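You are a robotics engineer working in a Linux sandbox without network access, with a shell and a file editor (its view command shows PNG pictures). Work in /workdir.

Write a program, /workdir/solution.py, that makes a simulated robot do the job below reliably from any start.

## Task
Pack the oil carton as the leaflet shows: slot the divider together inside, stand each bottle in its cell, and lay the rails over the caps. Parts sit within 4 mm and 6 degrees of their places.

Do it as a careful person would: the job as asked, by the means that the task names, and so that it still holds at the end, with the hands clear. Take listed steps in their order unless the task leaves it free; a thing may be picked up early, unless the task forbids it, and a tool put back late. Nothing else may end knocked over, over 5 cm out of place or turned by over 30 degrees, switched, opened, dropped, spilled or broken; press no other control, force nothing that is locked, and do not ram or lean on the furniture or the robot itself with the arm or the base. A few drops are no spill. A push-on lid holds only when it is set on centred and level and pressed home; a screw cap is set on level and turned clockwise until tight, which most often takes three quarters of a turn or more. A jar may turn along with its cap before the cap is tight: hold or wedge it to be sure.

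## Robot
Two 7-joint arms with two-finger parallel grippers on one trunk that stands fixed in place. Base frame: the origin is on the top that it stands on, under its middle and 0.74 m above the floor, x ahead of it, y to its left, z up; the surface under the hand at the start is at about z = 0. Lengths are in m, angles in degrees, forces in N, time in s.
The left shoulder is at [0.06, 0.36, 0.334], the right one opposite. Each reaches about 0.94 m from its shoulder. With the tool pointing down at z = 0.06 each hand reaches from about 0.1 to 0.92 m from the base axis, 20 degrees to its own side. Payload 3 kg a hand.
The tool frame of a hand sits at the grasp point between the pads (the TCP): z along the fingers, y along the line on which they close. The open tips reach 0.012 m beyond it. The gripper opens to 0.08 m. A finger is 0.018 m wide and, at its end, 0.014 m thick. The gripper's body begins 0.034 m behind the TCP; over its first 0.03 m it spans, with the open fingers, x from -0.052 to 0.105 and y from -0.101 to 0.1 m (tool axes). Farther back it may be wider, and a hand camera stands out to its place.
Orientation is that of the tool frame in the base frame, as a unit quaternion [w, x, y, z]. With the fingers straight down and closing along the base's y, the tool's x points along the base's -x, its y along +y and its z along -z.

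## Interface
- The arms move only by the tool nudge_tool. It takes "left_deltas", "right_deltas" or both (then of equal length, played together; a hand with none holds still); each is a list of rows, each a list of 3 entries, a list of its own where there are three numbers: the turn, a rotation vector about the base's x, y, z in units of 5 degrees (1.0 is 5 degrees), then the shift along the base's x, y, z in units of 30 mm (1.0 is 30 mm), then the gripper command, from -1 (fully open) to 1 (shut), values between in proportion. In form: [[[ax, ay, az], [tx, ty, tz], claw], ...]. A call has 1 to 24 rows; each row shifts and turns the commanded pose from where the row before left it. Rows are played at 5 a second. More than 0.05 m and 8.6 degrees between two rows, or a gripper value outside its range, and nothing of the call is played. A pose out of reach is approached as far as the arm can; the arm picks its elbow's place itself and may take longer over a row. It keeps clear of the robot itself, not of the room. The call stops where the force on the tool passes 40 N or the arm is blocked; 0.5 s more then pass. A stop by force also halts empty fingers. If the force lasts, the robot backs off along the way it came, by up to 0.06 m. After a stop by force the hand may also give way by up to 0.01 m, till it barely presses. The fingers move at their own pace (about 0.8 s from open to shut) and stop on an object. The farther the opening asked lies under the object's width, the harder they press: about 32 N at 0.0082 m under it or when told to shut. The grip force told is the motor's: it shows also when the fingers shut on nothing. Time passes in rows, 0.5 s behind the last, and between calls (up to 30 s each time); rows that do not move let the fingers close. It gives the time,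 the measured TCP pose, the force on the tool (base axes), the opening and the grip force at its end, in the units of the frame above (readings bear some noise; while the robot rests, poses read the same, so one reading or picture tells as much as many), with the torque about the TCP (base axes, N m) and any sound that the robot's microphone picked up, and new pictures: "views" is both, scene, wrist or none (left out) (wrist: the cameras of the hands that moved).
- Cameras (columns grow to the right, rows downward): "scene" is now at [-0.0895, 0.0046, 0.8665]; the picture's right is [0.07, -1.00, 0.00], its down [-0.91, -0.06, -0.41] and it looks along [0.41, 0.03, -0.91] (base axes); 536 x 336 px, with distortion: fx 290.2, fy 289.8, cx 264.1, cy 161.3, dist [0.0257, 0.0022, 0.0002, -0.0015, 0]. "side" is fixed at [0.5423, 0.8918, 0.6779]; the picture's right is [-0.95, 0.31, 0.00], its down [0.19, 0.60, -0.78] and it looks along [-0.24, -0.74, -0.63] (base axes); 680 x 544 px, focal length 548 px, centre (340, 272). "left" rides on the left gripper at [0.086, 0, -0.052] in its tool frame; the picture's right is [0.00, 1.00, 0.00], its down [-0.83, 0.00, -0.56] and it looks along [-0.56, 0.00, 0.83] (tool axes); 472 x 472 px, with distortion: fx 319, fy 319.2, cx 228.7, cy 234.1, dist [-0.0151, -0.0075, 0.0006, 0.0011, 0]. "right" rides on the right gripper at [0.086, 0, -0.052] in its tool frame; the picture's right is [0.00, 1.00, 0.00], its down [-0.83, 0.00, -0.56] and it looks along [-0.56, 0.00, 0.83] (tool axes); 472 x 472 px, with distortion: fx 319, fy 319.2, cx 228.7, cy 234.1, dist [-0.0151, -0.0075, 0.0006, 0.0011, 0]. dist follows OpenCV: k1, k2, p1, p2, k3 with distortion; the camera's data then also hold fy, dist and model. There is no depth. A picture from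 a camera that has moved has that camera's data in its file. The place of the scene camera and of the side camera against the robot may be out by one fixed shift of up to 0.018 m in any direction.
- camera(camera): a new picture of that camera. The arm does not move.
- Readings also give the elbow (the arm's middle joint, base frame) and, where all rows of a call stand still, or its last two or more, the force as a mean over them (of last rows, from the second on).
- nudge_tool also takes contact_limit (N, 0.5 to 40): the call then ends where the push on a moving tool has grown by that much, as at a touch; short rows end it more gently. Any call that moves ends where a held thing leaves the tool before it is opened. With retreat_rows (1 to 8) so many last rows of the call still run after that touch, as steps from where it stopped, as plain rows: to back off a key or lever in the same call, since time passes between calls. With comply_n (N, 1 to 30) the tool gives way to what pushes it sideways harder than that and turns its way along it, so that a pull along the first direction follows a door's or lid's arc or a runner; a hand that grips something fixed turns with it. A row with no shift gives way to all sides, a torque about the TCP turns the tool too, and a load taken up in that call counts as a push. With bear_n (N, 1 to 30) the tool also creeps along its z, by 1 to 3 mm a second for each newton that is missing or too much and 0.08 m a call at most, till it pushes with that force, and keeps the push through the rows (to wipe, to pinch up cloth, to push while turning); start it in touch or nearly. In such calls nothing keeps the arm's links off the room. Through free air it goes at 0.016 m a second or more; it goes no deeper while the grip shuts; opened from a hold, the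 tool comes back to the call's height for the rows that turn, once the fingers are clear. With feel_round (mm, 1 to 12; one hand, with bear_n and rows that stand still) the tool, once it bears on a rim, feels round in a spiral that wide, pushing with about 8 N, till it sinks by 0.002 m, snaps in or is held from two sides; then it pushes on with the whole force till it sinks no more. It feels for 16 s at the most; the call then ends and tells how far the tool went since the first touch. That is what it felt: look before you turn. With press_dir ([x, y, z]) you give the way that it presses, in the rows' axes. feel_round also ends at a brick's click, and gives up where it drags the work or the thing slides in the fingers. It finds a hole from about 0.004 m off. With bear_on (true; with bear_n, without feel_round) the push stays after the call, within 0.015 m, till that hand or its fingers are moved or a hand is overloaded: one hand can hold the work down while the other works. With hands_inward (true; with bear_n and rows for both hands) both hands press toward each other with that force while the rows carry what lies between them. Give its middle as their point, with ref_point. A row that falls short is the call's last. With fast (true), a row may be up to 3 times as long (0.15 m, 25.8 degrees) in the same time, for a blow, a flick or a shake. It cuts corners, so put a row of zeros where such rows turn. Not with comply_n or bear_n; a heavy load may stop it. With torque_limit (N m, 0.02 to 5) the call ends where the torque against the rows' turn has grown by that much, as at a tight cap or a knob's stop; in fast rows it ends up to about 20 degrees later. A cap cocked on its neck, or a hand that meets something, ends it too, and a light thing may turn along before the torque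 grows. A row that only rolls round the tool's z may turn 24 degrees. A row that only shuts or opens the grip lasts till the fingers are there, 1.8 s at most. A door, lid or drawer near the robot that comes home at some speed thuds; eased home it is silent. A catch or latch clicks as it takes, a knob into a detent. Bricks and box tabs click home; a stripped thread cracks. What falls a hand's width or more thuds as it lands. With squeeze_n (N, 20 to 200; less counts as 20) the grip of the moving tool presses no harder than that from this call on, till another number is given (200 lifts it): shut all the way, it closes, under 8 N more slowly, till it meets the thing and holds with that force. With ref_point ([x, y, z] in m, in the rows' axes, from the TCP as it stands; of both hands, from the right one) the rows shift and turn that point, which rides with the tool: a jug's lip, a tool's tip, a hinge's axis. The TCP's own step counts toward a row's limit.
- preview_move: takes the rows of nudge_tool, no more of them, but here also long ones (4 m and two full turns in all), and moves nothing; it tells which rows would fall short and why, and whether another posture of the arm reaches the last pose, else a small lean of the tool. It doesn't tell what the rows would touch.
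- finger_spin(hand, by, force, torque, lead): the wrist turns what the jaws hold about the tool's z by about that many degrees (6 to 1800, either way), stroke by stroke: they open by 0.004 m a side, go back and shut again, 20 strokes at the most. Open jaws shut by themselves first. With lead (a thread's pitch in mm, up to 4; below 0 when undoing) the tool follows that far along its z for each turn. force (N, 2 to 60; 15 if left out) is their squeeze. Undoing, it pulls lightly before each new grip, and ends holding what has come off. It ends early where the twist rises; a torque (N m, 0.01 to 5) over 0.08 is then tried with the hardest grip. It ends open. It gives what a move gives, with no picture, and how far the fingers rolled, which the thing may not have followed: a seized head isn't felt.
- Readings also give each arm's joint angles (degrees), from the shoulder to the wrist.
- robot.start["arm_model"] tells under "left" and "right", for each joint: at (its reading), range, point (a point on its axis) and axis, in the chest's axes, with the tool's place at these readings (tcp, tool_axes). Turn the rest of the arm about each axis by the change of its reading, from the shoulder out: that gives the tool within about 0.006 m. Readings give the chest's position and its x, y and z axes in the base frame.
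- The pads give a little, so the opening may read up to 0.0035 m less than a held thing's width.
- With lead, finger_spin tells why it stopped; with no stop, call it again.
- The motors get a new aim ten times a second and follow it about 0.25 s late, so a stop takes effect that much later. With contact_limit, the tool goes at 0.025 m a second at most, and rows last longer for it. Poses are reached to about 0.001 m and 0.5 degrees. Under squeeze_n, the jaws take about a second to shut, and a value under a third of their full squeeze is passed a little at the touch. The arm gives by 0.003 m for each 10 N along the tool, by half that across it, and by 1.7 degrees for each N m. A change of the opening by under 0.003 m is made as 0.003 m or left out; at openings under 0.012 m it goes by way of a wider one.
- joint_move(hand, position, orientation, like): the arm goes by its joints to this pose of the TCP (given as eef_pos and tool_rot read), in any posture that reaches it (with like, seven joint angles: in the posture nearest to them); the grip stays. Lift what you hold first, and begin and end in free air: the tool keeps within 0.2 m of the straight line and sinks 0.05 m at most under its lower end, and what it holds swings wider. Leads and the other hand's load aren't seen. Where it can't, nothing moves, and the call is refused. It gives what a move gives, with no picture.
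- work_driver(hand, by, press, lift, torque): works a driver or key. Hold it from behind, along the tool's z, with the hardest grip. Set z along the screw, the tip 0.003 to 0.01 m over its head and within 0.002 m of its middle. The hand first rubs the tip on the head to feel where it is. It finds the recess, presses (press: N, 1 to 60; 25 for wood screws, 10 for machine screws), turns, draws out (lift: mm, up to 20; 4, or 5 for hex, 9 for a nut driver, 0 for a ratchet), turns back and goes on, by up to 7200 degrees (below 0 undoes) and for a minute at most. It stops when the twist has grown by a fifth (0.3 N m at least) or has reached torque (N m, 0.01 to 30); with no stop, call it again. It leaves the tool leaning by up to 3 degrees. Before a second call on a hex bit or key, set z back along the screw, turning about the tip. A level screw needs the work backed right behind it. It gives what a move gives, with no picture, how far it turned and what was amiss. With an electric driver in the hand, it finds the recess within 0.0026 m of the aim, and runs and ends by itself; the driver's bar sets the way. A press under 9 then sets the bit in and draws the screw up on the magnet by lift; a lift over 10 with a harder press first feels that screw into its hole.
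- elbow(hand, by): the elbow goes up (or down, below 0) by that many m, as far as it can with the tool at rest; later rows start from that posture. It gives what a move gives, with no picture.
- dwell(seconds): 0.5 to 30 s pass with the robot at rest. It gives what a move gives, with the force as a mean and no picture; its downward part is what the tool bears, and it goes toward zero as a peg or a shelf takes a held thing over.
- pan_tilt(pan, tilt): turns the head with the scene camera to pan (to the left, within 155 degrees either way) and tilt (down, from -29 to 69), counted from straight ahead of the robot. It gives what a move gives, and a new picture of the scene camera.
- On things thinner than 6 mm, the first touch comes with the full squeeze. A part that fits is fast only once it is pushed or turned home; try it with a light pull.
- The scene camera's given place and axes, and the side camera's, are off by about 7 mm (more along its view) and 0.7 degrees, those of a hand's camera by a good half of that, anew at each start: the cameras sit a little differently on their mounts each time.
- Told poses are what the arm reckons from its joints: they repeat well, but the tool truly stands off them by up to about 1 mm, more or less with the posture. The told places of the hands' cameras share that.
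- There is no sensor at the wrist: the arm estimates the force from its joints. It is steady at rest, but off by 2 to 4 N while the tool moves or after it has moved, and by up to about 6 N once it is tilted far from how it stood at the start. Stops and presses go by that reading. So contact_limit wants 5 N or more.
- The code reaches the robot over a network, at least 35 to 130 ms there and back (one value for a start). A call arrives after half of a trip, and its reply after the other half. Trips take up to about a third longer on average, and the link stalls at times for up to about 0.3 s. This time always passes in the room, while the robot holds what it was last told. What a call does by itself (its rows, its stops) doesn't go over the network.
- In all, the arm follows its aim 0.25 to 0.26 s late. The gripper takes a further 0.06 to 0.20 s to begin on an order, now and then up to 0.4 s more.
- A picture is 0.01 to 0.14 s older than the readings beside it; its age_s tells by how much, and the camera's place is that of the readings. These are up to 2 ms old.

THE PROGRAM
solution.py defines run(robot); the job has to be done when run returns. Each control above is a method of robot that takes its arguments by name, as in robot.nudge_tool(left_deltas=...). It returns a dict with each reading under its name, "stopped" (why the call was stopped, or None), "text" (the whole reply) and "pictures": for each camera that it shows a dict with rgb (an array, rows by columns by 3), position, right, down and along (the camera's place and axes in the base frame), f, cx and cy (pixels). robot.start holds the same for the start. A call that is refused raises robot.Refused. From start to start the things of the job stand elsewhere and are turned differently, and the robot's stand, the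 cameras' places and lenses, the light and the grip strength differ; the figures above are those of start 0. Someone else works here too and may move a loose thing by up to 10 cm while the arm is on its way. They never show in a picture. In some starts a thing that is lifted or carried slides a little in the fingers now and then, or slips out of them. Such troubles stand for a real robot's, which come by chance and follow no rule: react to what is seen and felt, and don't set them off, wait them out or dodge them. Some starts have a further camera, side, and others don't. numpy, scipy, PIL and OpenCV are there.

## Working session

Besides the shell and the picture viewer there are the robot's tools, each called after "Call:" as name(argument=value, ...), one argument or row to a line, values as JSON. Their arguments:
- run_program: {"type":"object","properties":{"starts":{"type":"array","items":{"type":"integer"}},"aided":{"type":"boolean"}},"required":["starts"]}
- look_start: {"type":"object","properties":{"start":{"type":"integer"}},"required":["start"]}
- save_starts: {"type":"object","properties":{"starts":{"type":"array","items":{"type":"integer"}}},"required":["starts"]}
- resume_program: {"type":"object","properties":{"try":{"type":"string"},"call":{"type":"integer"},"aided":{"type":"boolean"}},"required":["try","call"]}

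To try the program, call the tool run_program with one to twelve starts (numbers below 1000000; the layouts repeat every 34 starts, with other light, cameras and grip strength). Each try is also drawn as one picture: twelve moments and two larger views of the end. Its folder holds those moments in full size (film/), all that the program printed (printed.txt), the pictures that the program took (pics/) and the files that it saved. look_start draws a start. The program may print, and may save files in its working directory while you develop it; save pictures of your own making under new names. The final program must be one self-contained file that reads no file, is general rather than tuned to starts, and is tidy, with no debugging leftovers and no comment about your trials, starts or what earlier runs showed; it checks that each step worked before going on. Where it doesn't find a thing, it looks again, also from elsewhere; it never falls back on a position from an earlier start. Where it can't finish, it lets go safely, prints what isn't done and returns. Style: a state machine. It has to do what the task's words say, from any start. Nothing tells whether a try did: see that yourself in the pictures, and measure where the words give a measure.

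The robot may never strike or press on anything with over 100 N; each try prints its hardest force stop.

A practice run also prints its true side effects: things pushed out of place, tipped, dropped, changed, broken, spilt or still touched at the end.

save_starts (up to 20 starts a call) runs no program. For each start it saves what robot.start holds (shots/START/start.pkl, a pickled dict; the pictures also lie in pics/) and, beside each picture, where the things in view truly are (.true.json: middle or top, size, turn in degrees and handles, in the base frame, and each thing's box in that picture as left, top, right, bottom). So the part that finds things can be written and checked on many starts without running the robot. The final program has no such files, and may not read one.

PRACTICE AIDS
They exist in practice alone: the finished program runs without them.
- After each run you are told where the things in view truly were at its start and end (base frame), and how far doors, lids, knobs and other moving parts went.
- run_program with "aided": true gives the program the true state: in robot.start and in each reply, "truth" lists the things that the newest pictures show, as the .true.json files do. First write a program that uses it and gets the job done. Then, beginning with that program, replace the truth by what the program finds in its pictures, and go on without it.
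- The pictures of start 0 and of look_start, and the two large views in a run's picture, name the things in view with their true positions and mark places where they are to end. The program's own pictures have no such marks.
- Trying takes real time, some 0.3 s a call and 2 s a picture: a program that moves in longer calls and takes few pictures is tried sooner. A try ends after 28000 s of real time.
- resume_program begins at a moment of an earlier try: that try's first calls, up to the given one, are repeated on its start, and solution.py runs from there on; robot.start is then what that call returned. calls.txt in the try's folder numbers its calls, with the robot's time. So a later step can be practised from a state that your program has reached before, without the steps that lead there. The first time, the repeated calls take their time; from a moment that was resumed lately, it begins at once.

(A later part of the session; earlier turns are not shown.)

```bash
cd /workdir && cat src/d_arm.py src/e_plan.py src/e_stray.py
```

```text
# ---------------------------------------------------------------- the arms

class Chain:
    """Kinematics of one arm, for many postures at once."""

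    EASY = np.array([0, 0, 0, 120, 0, 70, -45.0])
    STIFFNESS = np.array([0.3, 0.3, 1.0, 0.0, 0.5, 0.2, 0.02]) / 60 ** 2

    def __init__(self, start, hand):
        model = start["arm_model"][hand]
        chest = pose(start["chest position"], np.array(start["chest axes"]).T)
        self.at = np.array(model["at"])
        self.low, self.high = np.array(model["range"]).T
        self.points = apply(chest, model["point"])
        self.axes = unit(np.array(model["axis"])) @ chest[:3, :3].T
        self.tool = chest @ pose(model["tcp"], Rotation.from_matrix(np.array(model["tool_axes"]).T).as_matrix())
        self.shoulder = self.points[0]
        self.cross = np.cross(np.eye(3), self.axes[:, None])

    def forward(self, joints):
        """Tool poses, and a point on and the direction of every joint's axis."""
        angles = np.radians(np.atleast_2d(joints) - self.at)[..., None, None]
        turns = np.eye(3) + np.sin(angles) * self.cross + (1 - np.cos(angles)) * (self.cross @ self.cross)
        link = np.tile(np.eye(4), (len(turns), 1, 1))
        points, axes = np.zeros((2, len(turns), 7, 3))
        for i in range(7):
            points[:, i] = link[:, :3, :3] @ self.points[i] + link[:, :3, 3]
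            axes[:, i] = link[:, :3, :3] @ self.axes[i]
            link[:, :3, :3] = link[:, :3, :3] @ turns[:, i]
            link[:, :3, 3] = points[:, i] - link[:, :3, :3] @ self.points[i]
        return link @ self.tool, points, axes

    def overrun(self, joints, margin):
        return np.maximum(0, joints - self.high + margin) - np.maximum(0, self.low + margin - joints)

    def strain(self, joints):
        """Cost of a posture: far from the easy one, or near the joints' limits."""
        return (self.STIFFNESS * (joints - self.EASY) ** 2 + (self.overrun(joints, 15) / 10) ** 2).sum(-1)

    def solve(self, goals, seed=None, swing=0.0):
        """Postures for the goal poses, and whether they reach them. swing leans the elbow sideways."""
        wanted = self.EASY + (0, 0, swing, 0, 0, 0, 0)
        if seed is None:
            seed = np.tile(wanted, (len(goals), 1))
            wrist = goals[:, :3, 3] - 0.21 * goals[:, :3, 2] - self.shoulder
            bearing = -np.degrees(np.arctan2(wrist[:, 1], wrist[:, 0]))
            yaw = np.degrees(np.arctan2(-goals[:, 0, 1], goals[:, 1, 1]))
            seed[:, 0], seed[:, 6] = bearing - swing, wrap(yaw + bearing - wanted[6]) + wanted[6]
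        joints, miss = np.array(seed, float), np.zeros(len(goals))
        busy = np.arange(len(goals))
        for _ in range(40):
            q = joints[busy]
            tools, points, axes = self.forward(q)
            twist = Rotation.from_matrix(goals[busy, :3, :3] @ tools[:, :3, :3].swapaxes(1, 2)).as_rotvec()
            error = np.c_[goals[busy, :3, 3] - tools[:, :3, 3], 0.3 * twist]
            slopes = np.radians(np.concatenate([np.cross(axes, tools[:, None, :3, 3] - points), 0.3 * axes], 2))
            over = self.overrun(q, 12)
            weights = self.STIFFNESS + 0.02 * (over != 0) + 3e-4
            pull = 1e6 * slopes @ error[..., None] - (self.STIFFNESS * (q - wanted) + 0.02 * over)[..., None]
            step = np.linalg.solve(1e6 * slopes @ slopes.swapaxes(1, 2) + weights[..., None] * np.eye(7), pull)[..., 0]
            size = np.abs(step).max(1)
            joints[busy] += step * np.minimum(1, 15 / np.maximum(size, 1e-9))[:, None]
            miss[busy] = np.linalg.norm(error, axis=1)
            busy = busy[size > 0.1]
            if not len(busy):
                break
        return joints, (miss < 0.002) & ~self.overrun(joints, 2).any(1)

    def balls(self, joints):
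        """Tool poses, and balls (centres, radii) that cover the shoulder and the links."""
        tools, points, axes = self.forward(joints)
        shoulder, elbow, wrist = points[:, 1], points[:, 3], points[:, 4]
        forearm = wrist + axes[:, 4] * ((elbow - wrist) * axes[:, 4]).sum(1, keepdims=True)
        balls = [(shoulder + k * axes[:, 1], 0.068) for k in (-0.06, 0.06)]
        balls += [(shoulder + k * (points[:, 2] - shoulder), 0.065) for k in (0.3, 0.55, 0.8)]
        balls += [(elbow + k * axes[:, 3], 0.068) for k in (-0.045, 0.045)]
        balls += [(forearm + k * (wrist - forearm), 0.063) for k in (0.2, 0.4, 0.6, 0.8)]
        balls += [(wrist + k * axes[:, 5], 0.06) for k in (-0.06, 0.0, 0.06)]
        balls += [(tools[:, :3, 3] - k * tools[:, :3, 2], 0.05) for k in (0.15, 0.2, 0.25)]
        return tools, np.stack([centre for centre, _ in balls], 1), np.array([radius for _, radius in balls])


class Arm:
    """One arm with its gripper and camera."""

    def __init__(self, robot, name):
        self.robot, self.name = robot, name
        self.side = 1 if name == "left" else -1
        self.chain = Chain(robot.start, name)
        self.eye = Eye()
        self.camera_offsets = []
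        self.barred, self.bumps = [], []
        self.parked = self.chain.solve(tool_pose((0.27, self.side * 0.64, 0.42), self.side * 20)[None])[0][0]
        self.claw = -1.0
        self.load = None
        self.read(robot.start)

    def read(self, reply):
        w, x, y, z = reply[f"{self.name}_tool_rot"]
        self.tool = pose(reply[f"{self.name}_eef_pos"], Rotation.from_quat([x, y, z, w]).as_matrix())
        self.joints = np.array(reply[f"{self.name}_joint angles"])
        self.opening = reply[f"{self.name}_opening"]
        self.stopped = reply.get("stopped")

    def is_at(self, goal, within=0.004):
        return (np.linalg.norm(goal[:3, 3] - self.tool[:3, 3]) < within
                and np.linalg.norm(turn_vector(goal[:3, :3] @ self.tool[:3, :3].T)) < 2)

    def lost_load(self):
        return self.load is not None and not self.load.fits(self.opening)

    def load_hulls(self):
        return [] if self.load is None else [apply(self.tool, self.load.points())]

    def play(self, rows, **options):
        for first in range(0, len(rows), 24):
            self.read(self.robot.nudge_tool(**{f"{self.name}_deltas": rows[first:first + 24]}, **options))
            if self.stopped:
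                break

    def rows(self, goals, step):
        rows = []
        for start, goal in zip((self.tool,) + goals, goals):
            shift, twist = goal[:3, 3] - start[:3, 3], turn_vector(goal[:3, :3] @ start[:3, :3].T)
            count = int(max(np.linalg.norm(shift) / step, np.linalg.norm(twist) / 6)) + 1
            rows += [[(twist / count / 5).tolist(), (shift / count / 0.03).tolist(), self.claw]] * count
        return rows

    def can_slide(self, goal):
        """Tells whether the arm can go straight to the goal; if not, its present posture is barred."""
        reply = self.robot.preview_move(**{f"{self.name}_deltas": self.rows((goal,), 0.02)})
        if reply.get(f"{self.name} hand would fall short"):
            self.barred.append(self.joints)
            return False
        return True

    def slide(self, *goals, step=0.025, opening=None, **options):
        """Moves along straight lines through the goal poses; tells whether the last was reached."""
        if opening is not None:
            self.claw = 1 - 2 * opening / FULL_OPENING
        self.play(self.rows(goals, step), **options)
        return not self.stopped and self.is_at(goals[-1])

    def rise_to(self, z, opening=None):
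        return self.slide(shifted(self.tool, max(0.0, z - self.tool[2, 3]) * UP), opening=opening)

    def grip(self, opening, **options):
        self.claw = 1 - 2 * opening / FULL_OPENING
        self.play([[[0.0] * 3, [0.0] * 3, self.claw]] * 2, **options)

    def swing(self, joints):
        """Goes by the joints to a posture; tells whether its pose was reached."""
        goal = self.chain.forward(joints)[0][0]
        x, y, z, w = Rotation.from_matrix(goal[:3, :3]).as_quat().tolist()
        try:
            self.read(self.robot.joint_move(hand=self.name, position=goal[:3, 3].tolist(),
                                            orientation=[w, x, y, z], like=joints.tolist()))
        except self.robot.Refused:
            self.barred.append(joints)
            return False
        return self.is_at(goal, 0.008)

    def look(self):
        return logged(self, self._look())  #D
    def _look(self):  #D
        """A new picture. The camera's told pose is a second reading of the tool's; the two are averaged."""
        picture = self.robot.camera(camera=self.name)["pictures"][self.name]
        axes = Rotation.from_matrix(np.c_[picture["right"], picture["down"], picture["along"]]).as_matrix()
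        told = pose(picture["position"], axes) @ inverse(camera_mount(np.zeros(6)))
        self.camera_offsets.append(told[:3, 3] - self.tool[:3, 3])
        shift = self.camera_offsets[-1] - np.mean(self.camera_offsets, axis=0)
        twist = turn_vector(told[:3, :3] @ self.tool[:3, :3].T)
        self.tool = pose(self.tool[:3, 3] + shift / 2, turn(twist / 2) @ self.tool[:3, :3])
        return View(picture, self.eye, self.tool, self.opening)


# ---------------------------------------------------------------- keeping clear

@dataclass
class Block:
    """A box about the origin of a frame, or a cylinder round its z if rounded."""
    frame: np.ndarray
    size: tuple
    rounded: bool = False
    margin: float = 0.003

    def distance(self, points):
        x, y, z = np.abs(apply(inverse(self.frame), points)).T
        half = np.array(self.size) / 2
        gaps = np.stack([np.hypot(x, y) - half[0], z - half[2]] if self.rounded else [x - half[0], y - half[1], z - half[2]])
        return np.linalg.norm(np.maximum(gaps, 0), axis=0) + np.minimum(gaps.max(0), 0) - self.margin

    def depths(self, camera, rays):
        """How far the rays, given in the camera's axes, go until they meet the box; 2 m where they miss it."""
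        local = inverse(self.frame) @ camera
        ends = [(side * np.array(self.size) / 2 - local[:3, 3]) / (rays @ local[:3, :3].T + 1e-9) for side in (-1, 1)]
        near, far = np.minimum(*ends).max(-1), np.maximum(*ends).min(-1)
        return np.where((0 < near) & (near < far), near, 2)

    def bounds(self):
        reach = np.abs(self.frame[:3, :3]) @ self.size / 2
        return self.frame[:3, 3] - reach, self.frame[:3, 3] + reach


def standing(frame, size, at=(0, 0, 0), **options):
    """A block that stands on the point at of a frame."""
    return Block(frame @ pose(np.add(at, (0, 0, size[2] / 2))), size, **options)


def hand_points(opening):
    """Points on the gripper's body, camera and fingers, in the tool frame."""
    across = np.linspace(-0.1, 0.1, 15)
    return np.vstack([lattice((-0.021, 0, 0.021), across, (-0.034,)),
                      lattice((-0.023,), across, (-0.047, -0.06)),
                      lattice((-0.026, 0.026), across[::2], (-0.073, -0.105)),
                      lattice((-0.031, -0.042), (-0.018, -0.006, 0.006, 0.018), (-0.044,)),
                      lattice((-0.053,), (-0.018, -0.006, 0.006, 0.018), (-0.044, -0.056, -0.069, -0.082)),
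                      lattice((0.04, 0.055, 0.07, 0.085, 0.1), (-0.019, 0, 0.019), (-0.044,)),
                      lattice((0.113,), (-0.019, 0, 0.019), (-0.06, -0.08)),
                      *(hull for side in (-1, 1) for hull in finger_hulls(opening, side))])


FIXED_BLOCKS = [
    Block(pose((0.3, 0, -0.05)), (1.4, 2.4, 0.1), margin=-0.004),
    Block(pose((0.3, -0.96, 0.5)), (1.4, 0.2, 1.2)),
    Block(pose((-0.42, 0, 0.5)), (0.2, 2.4, 1.2)),
    standing(pose(), (0.1, 0.1, 0.05), rounded=True, margin=0.008),
    standing(pose((-0.018, 0, 0)), (0.165, 0.058, 0.083), margin=0.004),
    standing(pose((0, 0, 0.08), turn([0, -6.5, 0])), (0.036, 0.036, 0.85), rounded=True, margin=0.02),
] + [block for y in (-0.36, 0.36) for block in (
    standing(pose((0.06, y, 0)), (0.135, 0.135, 0.3), rounded=True, margin=0.012),
    standing(pose((0.02, y, 0)), (0.23, 0.19, 0.025), margin=0.005),
    standing(pose((0.02, y, 0)), (0.22, 0.15, 0.1), margin=0.005))]

ROOMY = 0.03


def is_like(joints, posture):
    return (np.abs(joints - posture) < (8, 8, 8, 8, 12, 12, 25)).all(1)


class Space:
    """Tells how much room one arm has among the blocks and beside the other arm."""

    def __init__(self, arm, other_chain, other_joints, blocks):
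        self.arm, self.blocks = arm, FIXED_BLOCKS + blocks
        tools, centres, radii = other_chain.balls(other_joints)
        hand = apply(tools[0], [(0, -0.06, -0.06), (0, 0.06, -0.06), (0.07, 0, -0.06), (0, 0, -0.02)])
        self.other = np.vstack([centres[0], hand]), np.r_[radii, [0.06] * len(hand)] + 0.035

    def room(self, joints, carried):
        """Smallest gap in each posture, up to ROOMY, with the given points fixed to the tool."""
        tools, centres, radii = self.arm.chain.balls(joints)
        hand = carried @ tools[:, :3, :3].swapaxes(1, 2) + tools[:, None, :3, 3]
        points = np.concatenate([hand, centres[:, 5:]], 1)
        sizes = np.r_[np.zeros(len(carried)), radii[5:]]
        low, high = points - sizes[:, None] - 0.05, points + sizes[:, None] + 0.05
        lowest, highest = low.min(1), high.max(1)
        gaps = np.full(points.shape[:2], ROOMY)
        for block in self.blocks:
            first, last = block.bounds()
            rows = np.flatnonzero(((lowest < last) & (highest > first)).all(1))
            i, j = np.nonzero(((low[rows] < last) & (high[rows] > first)).all(2))
            gaps[rows[i], j] = np.minimum(gaps[rows[i], j], block.distance(points[rows[i], j]) - sizes[j])
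        gaps = gaps.min(1)
        for centre, radius in zip(*self.other):
            rows = np.flatnonzero(((lowest < centre + radius) & (highest > centre - radius)).all(1))
            gaps[rows] = np.minimum(gaps[rows], (np.linalg.norm(points[rows] - centre, axis=2) - sizes).min(1) - radius)
        outer = np.r_[:len(carried), len(carried) + 6:len(sizes)]
        for k in (0, 1):
            own = np.linalg.norm(points[:, outer] - centres[:, k, None], axis=2) - sizes[outer] - radii[k]
            gaps = np.minimum(gaps, own.min(1))
        return gaps

    def is_clear(self, points):
        return all(block.distance(points.reshape(-1, 3)).min() > 0 for block in self.blocks)

    def cost(self, joints, carried):
        """Cost of postures; infinite where they would touch something or are like one that went wrong."""
        room = self.room(joints, carried)
        for posture in self.arm.barred + self.arm.bumps:
            room[is_like(joints, posture)] = 0
        return np.where(room > 0, self.arm.chain.strain(joints) + 3 * np.exp(-np.maximum(room, 0) / 0.005), np.inf)

    def rate(self, stops, carried, swings=(0.0,)):
        """Costs of going through rows of poses, and the postures at the last of them."""
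        best, postures = np.full(len(stops[0]), np.inf), np.zeros((len(stops[0]), 7))
        for swing in swings:
            total, joints = np.zeros(len(best)), None
            for goals, points in zip(stops, carried):
                alive = np.flatnonzero(np.isfinite(total))
                if not len(alive):
                    break
                solved, reached = self.arm.chain.solve(goals[alive], None if joints is None else joints[alive], swing)
                joints = np.zeros_like(postures)
                joints[alive] = solved
                total[alive[~reached]] = np.inf
                if reached.any():
                    total[alive[reached]] += self.cost(solved[reached], points)
            better = total < best
            best[better], postures[better] = total[better], joints[better]
        return best, postures

    def stations(self, goal, carried):
        """Postures with plenty of room, above and beside the present one, the goal and the middle between them."""
        seeds = np.repeat(np.linspace(self.arm.joints, goal, 3), 18, axis=0)
        tools = self.arm.chain.forward(seeds)[0]
        out = tools[:, :2, 3] - self.arm.chain.shoulder[:2]
        easy = self.arm.chain.shoulder[:2] + unit(out) * np.clip(np.linalg.norm(out, axis=1, keepdims=True), 0.36, 0.55)
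        easy[:, 0] = np.clip(easy[:, 0], 0.2, 0.48)
        tools[:, :2, 3] += np.tile([(0, 0), (0.12, 0), (-0.12, 0), (0, 0.12), (0, -0.12), (0, 0)], (9, 1))
        tools[5::6, :2, 3] = easy[5::6]
        tools[:, 2, 3] = np.maximum(tools[:, 2, 3] + 0.02, np.tile(np.repeat((0.0, 0.29, 0.39), 6), 3))
        joints, reached = self.arm.chain.solve(tools, seeds)
        return joints[reached & np.isfinite(self.cost(joints, carried)) & (self.room(joints, carried) > 0.012)]

    def leg_room(self, start, goal, carried):
        """Room along the straight way in joint space, less where joint_move would not take that way."""
        joints = np.linspace(start, goal, int(np.abs(goal - start).max() / 2.5) + 3)
        places = self.arm.chain.forward(joints)[0][:, :3, 3]
        way = unit(places[-1] - places[0])
        stray = np.linalg.norm(np.cross(places - places[0], way), axis=1).max()
        sink = places[[0, -1], 2].min() - places[:, 2].min()
        room = self.room(joints, carried)
        for posture in self.arm.bumps:
            room[is_like(joints, posture)] = 0
        steps = np.arange(len(joints))
        allowed = np.minimum(0.008, np.minimum(room[0] + 0.001 * (steps - 2), room[-1] + 0.001 * (steps[::-1] - 2)))
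        return min((room - allowed).min(), 0.18 - stray, 0.04 - sink)

    def route(self, goal, carried):
        """Postures to go through to the goal, or None where no way is clear."""
        if self.leg_room(self.arm.joints, goal, carried) >= 0:
            return [goal]
        nodes = np.vstack([self.arm.joints, goal, self.stations(goal, carried)])
        lengths = np.abs(nodes[:, None] - nodes).max(-1) + 25
        clear = set()
        for _ in range(250):
            distances, before = dijkstra(lengths, indices=1, return_predecessors=True)
            if np.isinf(distances[0]):
                break
            way = [0]
            while way[-1] != 1:
                way.append(before[way[-1]])
            for leg in zip(way, way[1:]):
                if leg not in clear and self.leg_room(*nodes[list(leg)], carried) < 0:
                    lengths[leg] = lengths[leg[::-1]] = np.inf
                    break
                clear.add(leg)
            else:
                return list(nodes[way[1:]])
        return None


# ---------------------------------------------------------------- finding a part that has come to lie anyhow

class EdgeMap:
    """The edges in a view that the known blocks don't account for."""

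    def __init__(self, view, blocks):
        self.view, self.camera = view, view.camera
        rows, columns = np.indices(view.raw.shape[:2], np.float32)
        rays = unit(np.dstack([(np.dstack([columns, rows]) - view.centre) / view.focal, np.ones_like(rows)]))
        depth = np.min([block.depths(self.camera, rays[::2, ::2]) for block in blocks], axis=0)
        depth = cv2.resize(np.float32(depth), rays.shape[1::-1], interpolation=cv2.INTER_NEAREST) * (view.free > 0)
        novel = np.ones_like(depth)
        for block in blocks:
            corners = view.project(apply(block.frame, lattice(*np.outer(block.size, (-0.5, 0.5)))))
            lines = [corners[[a, b]] for a, b in itertools.combinations(range(8), 2) if a ^ b in (1, 2, 4)]
            cv2.polylines(novel, np.int32(np.round(lines)), False, 0.3, 4)
        slopes = np.stack(np.gradient(np.log(view.colours(0.9) + 0.2), axis=(1, 0)))
        tensor = np.dstack([(slopes[i] * slopes[j]).mean(-1) for i, j in ((0, 0), (0, 1), (1, 1))])
        self.layers = {blur: np.dstack([cv2.GaussianBlur(tensor, (0, 0), blur), depth, novel, view.brown()]) for blur in (0.6, 2)}

    def read(self, points, tangents, blur):
        """At the points: the edge strength across and along the tangents, whether they show, are novel and are brown."""
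        pixels = self.view.project(points, self.camera)
        u, v = np.moveaxis(unit(self.view.project(points + 0.001 * tangents, self.camera) - pixels), -1, 0)
        xx, xy, yy, depth, novel, brown = np.moveaxis(sample(self.layers[blur], pixels), -1, 0)
        along = u * u * xx + 2 * u * v * xy + v * v * yy
        across, along = (np.sqrt(np.maximum(energy, 0)) for energy in (xx + yy - along, along))
        shown = np.linalg.norm(points - self.camera[:3, 3], axis=-1) < depth + 0.004
        return across / (across + 0.02), along / (along + 0.02), shown, novel, brown

    def edge_evidence(self, points, tangents, blur):
        across, along, shown, novel, _ = self.read(points, tangents, blur)
        evidence = across - 0.4 * along - 0.3
        return shown * np.minimum(evidence, novel * evidence)


def stray_lines(maps, centre, most):
    """Straight edges in space near the centre, as (point, direction); the clearest first."""
    found = []
    for source in maps:
        view, eye = source.view, source.camera[:3, 3]
        for tint in ((0.33, 0.33, 0.33), (0, 0, 1)):
            grey = np.uint8(np.clip(100 * np.log(view.colours() @ np.float32(tint) + 0.2) + 160, 0, 255))
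            for ends in cv2.createLineSegmentDetector(scale=0.6, quant=1.0).detect(grey)[0].reshape(-1, 2, 2):
                rays = np.c_[(ends - view.centre) / view.focal, (1, 1)] @ source.camera[:3, :3].T
                a, b = (eye + (z[:, None] - eye[2]) / ray[2] * ray for z, ray in zip(HEIGHT_PAIRS.T, rays))
                length = np.linalg.norm(b - a, axis=1)
                fitting = (length > 0.025) & (np.abs(b - a)[:, 2] < 0.7 * length) & (np.linalg.norm((a + b)[:, :2] / 2 - centre[:2], axis=1) < 0.22)
                if np.linalg.norm(ends[1] - ends[0]) > 22 and fitting.any():
                    a, b, length = a[fitting, None], b[fitting, None], length[fitting]
                    points = a + np.linspace(0, 1, 8)[:, None] * (b - a)
                    scores = sum(m.edge_evidence(points, unit(b - a), 0.6).mean(1) for m in maps)
                    i = scores.argmax()
                    found.append((scores[i] * np.sqrt(min(length[i], 0.1)), (a + b)[i, 0] / 2, unit(b - a)[i, 0]))
    lines = []
    for _, point, direction in sorted(found, key=lambda item: -item[0]):
        if not any(abs(direction @ d) > 0.998 and np.linalg.norm(np.cross(point - p, d)) < 0.004 for p, d in lines):
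            lines.append((point, direction))
    return lines[:most]


HEIGHT_PAIRS = lattice(*[np.arange(0.002, 0.14, 0.004)] * 2)


def plate_scores(maps, kind, frames, blur, spacing):
    """Evidence for a strip at each of the frames: edges along its outline and its slots, and an even face between."""
    half = STRIP_LENGTH[kind] / 2
    corners = np.array([(half, 0, 0), (half, 0, STRIP_HEIGHT), (-half, 0, STRIP_HEIGHT), (-half, 0, 0)])
    lines = list(zip(corners, np.roll(corners, -1, 0))) + [((x, 0, z), (x, 0, STRIP_HEIGHT / 2)) for x, z in SLOTS[kind]]
    points, tangents = segments(lines, spacing, 0.004)
    face = lattice(np.linspace(0.007 - half, half - 0.007, round(half / spacing)), (0,), (0.008, 0.023, 0.039, 0.054))
    face = face[np.all([np.abs(face[:, 0] - x) > 0.006 for x, _ in SLOTS[kind]], axis=0)]
    axes = frames[:, :3, :3].swapaxes(1, 2)
    total = 0
    for edges in maps:
        total += edges.edge_evidence(points @ axes + frames[:, None, :3, 3], tangents @ axes, blur).sum(1)
        across, along, shown, _, brown = edges.read(face @ axes + frames[:, None, :3, 3], axes[:, :1], 0.6)
        facing = np.abs((unit(edges.camera[:3, 3] - frames[:, :3, 3]) * axes[:, 1]).sum(1))
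        even = np.minimum(0.1, 0.45 - np.maximum(across, along)) - 0.3 * np.abs(brown - (kind == "long"))
        total += (even * shown).sum(1) * np.clip(3 * facing - 0.5, 0, 1)
    return total * spacing / (4 * half + 2 * STRIP_HEIGHT) / len(maps)


def refine_plate(maps, kind, frame):
    """Shifts and turns the frame to where the evidence is best."""
    moves = np.vstack([np.zeros(6), np.random.default_rng(0).normal(size=(150, 6))]) * (1, 1, 1, 1500, 600, 600)
    middle = pose(STRIP_HEIGHT / 2 * UP)
    for size in np.geomspace(0.003, 0.0003, 12):
        steps = np.tile(np.eye(4), (len(moves), 1, 1))
        steps[:, :3, :3], steps[:, :3, 3] = turn(size * moves[:, 3:]), size * moves[:, :3]
        frames = frame @ middle @ steps @ inverse(middle)
        scores = plate_scores(maps, kind, frames, 2 if size > 0.0015 else 0.6, 0.007)
        frame = frames[scores.argmax()]
    return frame, scores.max()


def find_stray(maps, kind, centre):
    """The frame of a strip that lies or leans somewhere near the centre, and the evidence for it."""
    half, found = STRIP_LENGTH[kind] / 2, []
    for point, direction in stray_lines(maps, centre, 30):
        side = unit(np.cross(UP, direction))
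        edge = pose(point, np.c_[direction, side, np.cross(direction, side)])
        frames = np.array([edge @ pose(axes=turn([roll, 0, 0])) @ pose((along, 0, -STRIP_HEIGHT))
                           for roll in range(-110, 111, 5) for along in np.arange(0.01 - half, half - 0.01, 0.006)])
        scores = plate_scores(maps, kind, frames, 2, 0.016)
        found.append((scores.max(), frames[scores.argmax()]))
    over = pose(STRIP_HEIGHT * UP, turn([180, 0, 0]))
    found = [refine_plate(maps, kind, frame @ flip) for _, frame in sorted(found, key=lambda item: -item[0])[:4] for flip in (np.eye(4), over)]
    keep('strays', found)  #D
    return max(found, key=lambda item: item[1] + 0.01 * item[0][2, 2], default=(None, 0))
```

```bash
cd /workdir && cat src/f_scene.py
```

```text
# ---------------------------------------------------------------- what is known of the table

@dataclass(eq=False)
class Slot:
    """A place in the carton, given in the carton's frame."""
    kind: str
    frame: np.ndarray
    filled: bool = False
    tries: int = 0


@dataclass(eq=False)
class Part:
    """A part that is not packed yet. Its frame lies under its middle, x along its length.

    slot is given for a part that sits badly in that slot.
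    """
    kind: str
    frame: np.ndarray
    rack_index: int = None
    slot: Slot = None
    failures: int = 0
    set_aside: bool = False


def leaflet_slots():
    """The places of all parts, in the leaflet's order."""
    def slot(kind, x, y, z=CARTON_FLOOR, yaw=0):
        return Slot(kind, spot_pose((x * CELL_PITCH, y * CELL_PITCH, yaw), z))
    rail_z = CARTON_FLOOR + BOTTLE_HEIGHT + RAIL_WALL - RAIL[2]
    return ([slot("long", 0, y) for y in (-0.5, 0.5)]
            + [slot("short", x, 0, yaw=90) for x in (0, -1, 1)]
            + [slot("blue", x, y) for x in (-1.5, 1.5) for y in (-1, 1)]
            + [slot("green", x, y) for x in (-0.5, 0.5) for y in (-1, 1)]
            + [slot("orange", x, 0) for x in (-1.5, -0.5, 0.5, 1.5)]
            + [slot("rail", 0, y, rail_z) for y in (0, -1, 1)])


def part_size(kind):
    if kind in COLOURS:
        return np.array([2 * BOTTLE_RADIUS, 2 * BOTTLE_RADIUS, BOTTLE_HEIGHT])
    return RAIL if kind == "rail" else np.array([STRIP_LENGTH[kind], STRIP_THICKNESS, STRIP_HEIGHT])


def part_blocks(kind, frame):
    if kind in COLOURS:
        return [standing(frame, (2 * radius, 2 * radius, height), rounded=True, margin=0.004)
                for radius, height in ((BOTTLE_RADIUS, BOTTLE_SHOULDER + 0.007), (CAP_RADIUS, BOTTLE_HEIGHT))]
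    return [standing(frame, part_size(kind), margin=0.002)]


def part_points(kind):
    if kind in COLOURS:
        return bottle_hull()[::2]
    length, width, height = part_size(kind)
    return lattice(np.linspace(-length / 2, length / 2, 9), (-width / 2, width / 2), (0, height))


def part_hull(kind, frame):
    return apply(frame, part_points(kind))


class Scene:
    def __init__(self):
        self.carton = self.rack = self.leaflet = None
        self.wall = NEAREST_WALL
        self.racked = list(range(len(RACK_ORDER)))
        self.loose = []
        self.slots = leaflet_slots()

    def frame_of(self, slot):
        return spot_pose(self.carton) @ slot.frame

    def move_carton(self, spot):
        """Takes the carton's new spot; it looks the same after half a turn, so its ends are kept."""
        yaw = spot[2] if self.carton is None else self.carton[2] + wrap(spot[2] - self.carton[2], 180)
        self.carton = np.r_[spot[:2], yaw]

    def carton_hull(self):
        return apply(spot_pose(self.carton), box_corners(CARTON))

    def in_carton(self, frame):
        return (np.abs((inverse(spot_pose(self.carton)) @ frame)[:2, 3]) < CARTON[:2] / 2).all()

    def in_rack(self, frame):
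        return self.rack is not None and (np.abs((inverse(spot_pose(self.rack)) @ frame)[:2, 3]) < RACK[:2] / 2).all()

    def cell_at(self, frame):
        """The bottle's slot in which the frame lies, or None."""
        return next((slot for slot in self.slots if slot.kind in COLOURS
                     and np.linalg.norm((self.frame_of(slot) - frame)[:2, 3]) < 0.012), None)

    def next_slot(self):
        return next((slot for slot in self.slots if not slot.filled), None)

    def misses(self, kind):
        """Tells whether fewer parts of the kind are known than their empty slots need."""
        return sum(part.kind == kind for part in self.loose) < sum(slot.kind == kind and not slot.filled for slot in self.slots)

    def packed(self, kinds):
        return [slot for slot in self.slots if slot.filled and slot.kind in kinds]

    def top_layer(self):
        """The packed rails, and the packed bottles that have no rail over them."""
        rails = self.packed(("rail",))
        bare = [slot for slot in self.packed(COLOURS) if all(rail.frame[1, 3] != slot.frame[1, 3] for rail in rails)]
        return [Part(slot.kind, self.frame_of(slot), slot=slot) for slot in rails + bare]

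    def packed_hulls(self):
        """Hulls of the packed parts that stand out over the carton's rim."""
        cap = np.vstack([ring(CAP_RADIUS, BOTTLE_HEIGHT), ring(CAP_RADIUS, CARTON[2] - CARTON_FLOOR)])
        return ([apply(self.frame_of(slot), cap) for slot in self.packed(COLOURS)]
                + [part_hull("rail", self.frame_of(slot)) for slot in self.packed(("rail",))])

    def take(self, part):
        self.loose.remove(part)
        self.racked = [i for i in self.racked if i != part.rack_index]

    def settle(self, part):
        """Counts a part that lies in its slot as packed."""
        self.take(part)
        part.slot.filled = True

    def leave(self, part):
        self.loose.append(part)
        if part.rack_index is not None:
            self.racked.append(part.rack_index)

    def blocks(self, without=None):
        blocks = [standing(pose((self.wall + 0.1, 0, 0)), (0.2, 2.4, 1.2), margin=0.015)]
        if self.leaflet is None:
            blocks += [standing(pose((0.35, 0, 0)), (0.7, 1.8, 0.1)), standing(pose((0.66, 0, 0)), (0.2, 1.8, 0.27))]
        else:
            blocks += [standing(leaflet_frame(self.leaflet), (LEAFLET[0], width, depth), (LEAFLET[0] / 2, 0, -depth), margin=0.007)
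                       for width, depth in ((LEAFLET[1], 0.01), (LEAFLET[1] - 0.06, 0.12))]
        if self.carton is not None:
            frame, (length, width, height) = spot_pose(self.carton), CARTON
            for side in (-1, 1):
                blocks += [standing(frame, (0.012, width, height), (side * (length / 2 - 0.006), 0, 0)),
                           standing(frame, (length, 0.012, height), (0, side * (width / 2 - 0.006), 0))]
        if self.rack is not None:
            blocks.append(standing(spot_pose(self.rack), RACK))
        for part in self.loose:
            if part is not without:
                blocks += part_blocks(part.kind, part.frame)
        for slot in self.slots:
            if slot.filled:
                blocks += part_blocks(slot.kind, self.frame_of(slot))
        return blocks

    def sights(self, without=None):
        """The known things as boxes of their true size, for telling what they hide in a picture."""
        frame, (length, width, height) = spot_pose(self.carton), CARTON
        blocks = [FIXED_BLOCKS[0], standing(spot_pose(self.rack), RACK * (1, 1, 0.2))]
        for side in (-1, 1):
            blocks += [standing(frame, (0.009, width, height), (side * (length - 0.009) / 2, 0, 0)),
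                       standing(frame, (length, CARTON_WALL, height), (0, side * (width - CARTON_WALL) / 2, 0))]
        parts = self.loose + [Part(slot.kind, self.frame_of(slot)) for slot in self.slots if slot.filled]
        return blocks + [block for part in parts if part is not without for block in part_blocks(part.kind, part.frame)]

    def free_frames(self, part):
        """Frames on the table at which the part would lie well clear of everything, the roomiest first."""
        blocks = FIXED_BLOCKS[1:] + self.blocks(part) + [standing(spot_pose(self.carton), CARTON)]
        yaws = (0,) if part.kind in COLOURS else range(0, 180, 30)
        leftmost = max([NARROWEST_TABLE - 0.1, self.carton[1], self.rack[1]] + [other.frame[1, 3] for other in self.loose])
        frames = np.array([spot_pose(spot) for spot in lattice(np.arange(0.2, 0.56, 0.025), np.arange(-0.6, leftmost, 0.025), yaws)])
        points = part_points(part.kind)[::2] @ frames[:, :3, :3].swapaxes(1, 2) + frames[:, None, :3, 3]
        gaps = np.min([block.distance(points.reshape(-1, 3)).reshape(len(frames), -1).min(1) for block in blocks], axis=0)
        return [frames[i] for i in np.argsort(-gaps) if gaps[i] > 0.025]


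# ---------------------------------------------------------------- choosing grips

@dataclass
class Hold:
    """A pose of the tool in a part's frame. The penalty is added to the cost when the part is to go into the carton."""
    frame: np.ndarray
    cost: float
    penalty: float = 0.0


@dataclass
class Handling:
    """How one kind of part is handled."""
    holds: list
    turns: tuple        # yaws under which the part looks the same
    drops: tuple        # heights over its seat at which it may be let go
    hover: float        # height of its foot while it is carried
    opening: float      # opening to take it
    release: float      # opening to let it go
    width: tuple        # range of the opening while it is held
    engaged: float      # height over its seat under which it finds its own way down
    clasp: float = 0.0  # opening asked while it is held
    squeeze: float = 200


def handling(kind):
    if kind in COLOURS:
        tilts = ((10, 0), (0, 0.1), (20, 0.6), (30, 2), (45, 5), (60, 7), (75, 9), (90, 11),
                 (-12, 2), (-25, 5), (-40, 7), (-50, 8), (-60, 10), (-75, 11), (-90, 11))
        holds = [Hold(tool_pose((0, 0, 0.087), 0, tilt), cost) for tilt, cost in tilts]
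        return Handling(holds, tuple(range(0, 360, 15)), (0.0008,), 0.118, 0.042, 0.031, (0.015, 0.025), 0.02)
    if kind == "rail":
        tilts = ((10, 0), (0, 0.3), (20, 0.8), (28, 1.8), (34, 3), (-12, 3), (45, 7))
        places = ((0.015, 0), (0.0, 1), (0.035, 2), (0.055, 8), (0.075, 10), (-0.02, 10), (-0.05, 12), (-0.075, 14))
        holds = [Hold(tool_pose((-along, 0, RAIL[2] - 0.0008), 0, tilt), cost + 40 * abs(along - 0.015), penalty)
                 for tilt, cost in tilts for along, penalty in places if tilt < 40 or along < -0.04]
        return Handling(holds, (0, 180), (0.0008,), 0.16, 0.042, 0.039, (0.0278, 0.034), 0.005, 0.0265, 20)
    tilts = ((15, 0), (8, 0.6), (0, 1.2), (24, 1.5), (33, 3))
    holds = [Hold(tool_pose((0, 0, STRIP_HEIGHT - depth), 0, tilt), cost + extra)
             for tilt, cost in tilts for depth, extra in ((0.009, 0), (0.003, 0.8), (0.0, 1.4)) if tilt < 30 or depth < 0.005]
    return Handling(holds, (0, 180), (0.001, 0.005, 0.01), 0.118, 0.022, 0.014, (0.0008, 0.005), 0.03)


@dataclass
class Option:
    """A way to stand over a part or a place: the part's frame, the hold, and the posture after the shift lift."""
    cost: float
    frame: np.ndarray
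    hold: int
    opening: float
    joints: np.ndarray
    drop: float
    lift: np.ndarray


@dataclass
class Move:
    """One part's way to a slot of the carton or, without a slot, to a free frame on the table."""
    cost: float
    arm: Arm
    part: Part
    pick: Option
    goal: np.ndarray
    slot: Slot = None
    place: Option = None
    attempts: int = 0
    tried: list = field(default_factory=list)


SWINGS = ((0.0,), (-45.0, 45.0), (-80.0, 80.0))
EFFORTS = [(swings, slant) for swings in SWINGS[:2] for slant in (0.0, 0.08)] + [(SWINGS[2], 0.0)]
EASY_COST = 8.0
HARD_COST = 12.0
STANDOFF = 0.035 * UP


def options(space, kind, frame, holds, opening, drops=(0.0,), swings=(0.0,), slant=0.0):
    """All ways in which the arm can take or leave a part at the frame, the cheapest first.

    With a slant, the hand hovers that much farther from its shoulder instead of straight over the part.
    """
    how = handling(kind)
    combos = list(itertools.product(range(len(holds)), how.turns, drops))
    frames = [frame @ spot_pose((0, 0, yaw)) for _, yaw, _ in combos]
    low = np.array([shifted(f, drop * UP) @ holds[i] for f, (i, _, drop) in zip(frames, combos)])
    outward = slant * unit(frame[:2, 3] - space.arm.chain.shoulder[:2])
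    lifts = np.array([(*outward, how.hover - frame[2, 3] - drop) for _, _, drop in combos])
    ways = np.linspace(STANDOFF, lifts, 3) if slant else [lifts]
    stops = [low] + [np.array([shifted(tool, by) for tool, by in zip(low, way)]) for way in ways]
    costs, joints = space.rate(stops, [hand_points(opening)] * len(ways) + [hand_points(FULL_OPENING)], swings)
    found = [Option(2 * cost / len(stops) + 80 * drop + 15 * slant, f, i, opening, q, drop, lift)
             for cost, f, (i, _, drop), q, lift in zip(costs, frames, combos, joints, lifts)
             if np.isfinite(cost) and (not slant or space.is_clear(part_hull(kind, f) + np.linspace(STANDOFF, lift, 8)[:, None]))]
    return sorted(found, key=lambda option: option.cost)


def travel(start, goal):
    return np.abs(np.subtract(goal, start)).max(-1) / 100


def cheapest(moves):
    return min((move for move in moves if move is not None), key=lambda move: move.cost, default=None)


class Planner:
    """Chooses the part, the arm, the grip and the posture for each move."""

    def __init__(self, arms, scene):
        self.arms, self.scene = arms, scene

    def space(self, arm, without=None):
        """The arm's room while the other arm is parked."""
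        other = self.arms[arm is self.arms[0]]
        return Space(arm, other.chain, other.parked, self.scene.blocks(without))

    def moves(self, arm, part, goals, swings=(0.0,), slant=0.0):
        """The arm's ways of taking the part to the goals, which are frames with a cost of their own."""
        how = handling(part.kind)
        holds, space = [hold.frame for hold in how.holds], self.space(arm, part)
        opening = how.release if self.scene.in_carton(part.frame) else how.opening
        picks = options(space, part.kind, part.frame, holds, opening, swings=swings, slant=slant)[:60]
        used = sorted({pick.hold for pick in picks})
        for goal, extra in goals if picks else ():
            places = options(space, part.kind, goal, [holds[i] for i in used], how.release, how.drops, swings)
            for pick in picks:
                rest = [place.cost + travel(pick.joints, place.joints) for place in places if used[place.hold] == pick.hold]
                if rest:
                    hold = how.holds[pick.hold]
                    cost = pick.cost + min(rest) + 0.7 * travel(arm.joints, pick.joints) + 2 * part.failures
                    yield Move(cost + extra + hold.cost + hold.penalty * self.scene.in_carton(goal), arm, part, pick, goal)

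    def best_move(self, parts, goals):
        """The cheapest move of one of the parts to one of the goals, or None."""
        best = None
        for effort in EFFORTS if goals else ():
            best = cheapest([best] + [move for arm in self.arms for part in parts for move in self.moves(arm, part, goals, *effort)])
            if best is not None and best.cost < EASY_COST + goals[0][1]:
                break
        return best

    def spare_goals(self, part, away_from=()):
        """Free frames, each with the cost of taking the part from there to a slot of its kind; the cheapest first."""
        slot = next(slot for slot in self.scene.slots if slot.kind == part.kind and not slot.filled)
        tried, goals = [], []
        for frame in self.scene.free_frames(part):
            out = [np.linalg.norm(frame[:2, 3] - arm.chain.shoulder[:2]) for arm in self.arms]
            crowded = any(np.linalg.norm(frame[:2, 3] - other[:2, 3]) < 0.22 for other in away_from)
            known = any((np.abs(wrap(pose_spot(frame) - spot, 180)) < (0.11, 0.11, 50)).all() for spot in tried)
            if 0.33 < min(out) < 0.55 and not crowded and not known:
                tried.append(pose_spot(frame))
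                move = cheapest(move for arm in self.arms for move in
                                self.moves(arm, Part(part.kind, frame), [(self.scene.frame_of(slot), 0)]))
                if move is not None:
                    goals.append((frame, move.cost))
                if len(tried) == 24:
                    break
        return sorted(goals, key=lambda goal: goal[1])[:12]

    def lying_goals(self, part):
        """Handy frames for a fallen bottle that can't be stood up from where it lies."""
        frames = [on_side((*frame[:2, 3], yaw)) for frame, _ in self.spare_goals(part)[:4] for yaw in (90, 180, 270)]
        return [(frame, 0) for frame in frames if self.space(self.arms[0], part).is_clear(part_hull(part.kind, frame))]

    def plan(self, slot, parts):
        """The next move towards filling the slot with one of the parts. What would get hemmed in is taken first."""
        urgent = [part for part in self.scene.loose if slot.kind in COLOURS and self.gets_hemmed_in(part)]
        for part in sorted(urgent, key=lambda part: part in parts):
            move = self.fetch(slot, [part]) if part in parts else self.best_move([part], self.spare_goals(part))
            move = move or self.clear_around([part])
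            if move is not None:
                return move
        return self.fetch(slot, parts) or self.clear_around(parts)

    def fetch(self, slot, parts):
        """The move that takes one of the parts straight to the slot or, if that is hard, to a handier place first."""
        move = self.best_move(parts, [(self.scene.frame_of(slot), 0)])
        if move is not None:
            move.slot = slot
        movable = [part for part in parts if part.kind not in STRIP_LENGTH and (move is None or not part.set_aside)]
        if movable and (move is None or move.cost > HARD_COST):
            move = cheapest([move, self.best_move(movable, self.spare_goals(movable[0]))])
        fallen = [part for part in movable if not is_upright(part.frame) and not part.set_aside]
        if move is None and fallen:
            move = self.best_move(fallen[:1], self.lying_goals(fallen[0]))
        return move

    def gets_hemmed_in(self, part):
        """Tells whether the part stands so near the carton that it could hardly be taken once that is full."""
        full = copy.copy(self.scene)
        if part.slot is not None or part.set_aside or np.linalg.norm(part.frame[:2, 3] - full.carton[:2]) > 0.25:
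            return False
        full.loose, full.slots = [], [replace(slot, filled=True) for slot in full.slots]
        how, later = handling(part.kind), Planner(self.arms, full)
        holds = [hold.frame for hold in how.holds if hold.cost < EASY_COST]
        picks = (pick for swings in SWINGS for arm in self.arms
                 for pick in options(later.space(arm), part.kind, part.frame, holds, how.opening, swings=swings))
        return not any(pick.cost < HARD_COST for pick in picks)

    def clear_around(self, parts):
        """A move that takes the nearest loose neighbour of the parts out of their way, or None."""
        def distance(other):
            return min(np.linalg.norm(other.frame[:2, 3] - part.frame[:2, 3]) for part in parts)

        frames = [part.frame for part in parts] + [spot_pose(self.scene.carton)]
        for other in sorted(self.scene.loose, key=distance):
            if 0 < distance(other) < 0.25 and other.kind not in STRIP_LENGTH and other.slot is None and not other.set_aside:
                move = self.best_move([other], self.spare_goals(other, frames))
                if move is not None:
                    return move
        return None
```

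```bash
cd /workdir && cat src/g_crew.py
```

```text
# ---------------------------------------------------------------- moving about

class Crew:
    """Moves the arms about the scene, one at a time, and takes pictures with them."""

    def __init__(self, arms, scene):
        self.arms, self.scene = arms, scene

    def other(self, arm):
        return self.arms[arm is self.arms[0]]

    def space(self, arm):
        return Space(arm, self.other(arm).chain, self.other(arm).joints, self.scene.blocks())

    @staticmethod
    def carried(arm):
        points = hand_points(arm.opening)
        return points if arm.load is None else np.vstack([points, arm.load.points()])

    def travel(self, arm, joints):
        """Moves an arm to a posture by a clear way; tells whether it got there."""
        if np.abs(joints - arm.joints).max() < 1:
            return True
        way = self.space(arm).route(joints, self.carried(arm))
        if way is None or len(way) > 1: say('route', arm.name, None if way is None else len(way), arm.joints, joints)  #D
        if way is None:
            arm.barred.append(joints)
        for posture in way or ():
            start = arm.joints
            arrived = arm.swing(posture)
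            if arm.stopped and not arm.lost_load():
                arm.bumps.append(arm.joints)
                arm.swing(start)
            if not arrived or arm.lost_load():
                return False
        return way is not None

    def park(self, arm):
        if np.abs(arm.joints - arm.parked).max() > 15 and not self.travel(arm, arm.parked):
            arm.rise_to(0.36)
            self.travel(arm, arm.parked)

    def go(self, arm, joints):
        self.park(self.other(arm))
        return self.travel(arm, joints)

    def look_at(self, arm, target, distance, yaws, tilts=(34, 25, 15, 5)):
        """A picture of the target from the handiest of the given directions, or None."""
        self.park(self.other(arm))
        mount = camera_mount(arm.eye.error)
        ways = list(itertools.product(yaws, tilts))
        goals = np.array([tool_pose(target, yaw, tilt) @ pose(-mount[:3, 3] - distance * mount[:3, 2]) for yaw, tilt in ways])
        costs, joints = self.space(arm).rate((goals,), (self.carried(arm),))
        costs += travel(arm.joints, joints) + [0.08 * abs(tilts[0] - tilt) for _, tilt in ways]
        for i in np.argsort(costs)[:4]:
            if np.isfinite(costs[i]) and self.travel(arm, joints[i]):
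                return arm.look().without(arm.load_hulls())
        return None

    def look_with(self, arms, target, *way):
        """A picture of the target by one of the arms, by choice the one on its side; or None."""
        views = (self.look_at(arm, target, *way) for arm in sorted(arms, key=lambda arm: -arm.side * target[1]))
        return next((view for view in views if view is not None), None)


# ---------------------------------------------------------------- measuring parts close by

@dataclass
class Load:
    """A held part, its frame in the tool, and the picture and the frame from when it was gripped."""
    part: Part
    in_hand: np.ndarray
    reference: View
    gripped: np.ndarray
    shown: bool = True

    def points(self):
        return apply(self.in_hand, part_points(self.part.kind))

    def fits(self, opening):
        low, high = handling(self.part.kind).width
        return low < opening < high

    def slide_to(self, in_hand):
        """How far the part has slid, at the most, if it now has that frame in the tool."""
        return np.abs(part_hull(self.part.kind, inverse(self.gripped) @ in_hand) - part_points(self.part.kind)).max()

    def change(self, view, spread):
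        """The held bottle's or rail's frame by comparing fits to the view and to the reference, and the fit's support."""
        before, _ = fit_held(self.reference, self.part.kind, self.gripped, spread)
        now, support = fit_held(view, self.part.kind, self.in_hand, spread, search=spread is SLID)
        return now @ inverse(before) @ self.gripped, support

    def measure(self, view, keen=False):
        """Finds how the part now sits between the pads. If keen, a bottle's lean counts too."""
        kind = self.part.kind
        if kind in STRIP_LENGTH:
            found, score = track_strip(self.reference, self.gripped, view, kind, self.in_hand)
        else:
            found, score = self.change(view, SWUNG if kind == "rail" else SLID if keen else SHIFTED)
            say('shifts', self.slide_to(found) * 1000, round(score, 2))  #D
            if score < (0.85 if kind == "rail" else 0.45) or self.slide_to(found) > 0.0015:
                found, score = self.change(view, SLID)
            if self.slide_to(found) < 0.0015:
                found = self.gripped
        change = inverse(self.gripped) @ found  #D
        say('held', round(score, 2), change[:3, 3] * 1000, turn_vector(change[:3, :3]), round(view.opening * 1000, 1))  #D
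        self.shown = score > 0.55
        if self.shown:
            self.in_hand = found

    def hangs_askew(self):
        """Tells whether a rail has swung or slid so far that it had better be laid down and taken anew."""
        return self.part.kind == "rail" and (not self.shown or self.slide_to(self.in_hand) > 0.025)


def sight(view, part, close=True):
    """The part's frame as the view shows it near where it is expected, or None."""
    if part.kind in COLOURS:
        frame, score = fit_bottle(view, part.kind, part.frame)
    elif part.kind == "rail":
        frame, score = fit_rail(view, part.frame, LYING)
        if score < 0.75 and part.slot is not None:
            frame, score = max((frame, score + 0.1), fit_rail(view, part.frame, PERCHED), key=lambda item: item[1])
    elif part.slot is None:
        frame, score = fit_strip(view, part.kind, part.frame, (0.003 if close else 0.011, 0.005, 0, 0, 1.5))
    else:
        frame, score = fit_strip(view, part.kind, part.frame, (0.002, 0.002, 0.004, 2, 0))
        if score < 0.7:
            frame, score = fit_strip(view, part.kind, shifted(part.frame, 0.02 * UP), (0.006, 0.003, 0.04, 16, 0))
    change = inverse(part.frame) @ frame  #D
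    say('sight', part.kind, round(score, 2), change[:3, 3] * 1000, turn_vector(change[:3, :3]))  #D
    return frame if score > 0.55 else None


def is_seated(kind, frame, seat, within=0.003):
    """Tells whether a part at the frame sits in its seat, either way round."""
    error = inverse(seat) @ frame
    if error[0, 0] < 0:
        error = error @ spot_pose((0, 0, 180))
    if kind in COLOURS:
        return np.linalg.norm(error[:2, 3]) < within
    rise = (part_hull(kind, error) - part_points(kind))[:, 2].max()
    if kind in STRIP_LENGTH:
        return rise < 0.003 and np.linalg.norm(error[:2, 3]) < within + 0.001
    return rise < 0.005 and np.linalg.norm(error[:2, 3]) < within and abs(pose_spot(error)[2]) < 2


def shows_in_place(view, part):
    """Tells whether the view shows a good part of a packed bottle's or rail's top, and that where it was put."""
    top = ring(CAP_RADIUS, BOTTLE_HEIGHT) if part.kind in COLOURS else rail_outline(RAIL[1])[0]
    frame = sight(view, part) if view.sees(apply(part.frame, top)).mean() > 0.3 else None
    return frame is not None and is_seated(part.kind, frame, part.frame)


# ---------------------------------------------------------------- ways into the carton

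def strip_entry(kind):
    """Frames of a strip over its seat: one corner dips into its groove first, then the other."""
    half, rim = STRIP_LENGTH[kind] / 2, CARTON[2] - CARTON_FLOOR

    def leaning(outward, height, rise):
        return pose((-half - outward, 0, rim + height), turn([0, -np.degrees(rise / half / 2), 0])) @ pose((half, 0, 0))

    dipped, touching, level = leaning(-0.0017, -0.003, 0.007), leaning(0.001, -0.003, 0.007), leaning(0.001, -0.003, 0)
    return [leaning(-0.0017, 0.006, 0.007), dipped, dipped, touching, touching, level, level,
            leaning(0.0003, -0.005, 0), leaning(0.0002, -0.014, 0)]


def rail_entry(side):
    """Frames of a rail over its seat: one wall dips beside the caps and lines them up, then the other follows."""
    wall, caps = side * (RAIL[1] / 2 - RAIL_WALL), RAIL[2] - RAIL_WALL

    def leaning(outward, height, roll):
        return pose((0, wall + side * outward, caps + height), turn([-side * roll, 0, 0])) @ pose((0, -wall, 0))

    dipped, touching, level = leaning(0.003, -0.003, 12), leaning(-0.001, -0.003, 12), leaning(-0.001, -0.003, 0)
    return [leaning(0.003, 0.006, 12), dipped, dipped, touching, touching, level, level, leaning(0, -0.007, 0)]


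def entry(kind, attempt):
    """Frames, relative to the seat, through which a part goes in. The first is still clear of everything."""
    if kind in COLOURS:
        return [pose((0, 0, 0.1))]
    return rail_entry(1 if attempt % 2 else -1) if kind == "rail" else strip_entry(kind)
```

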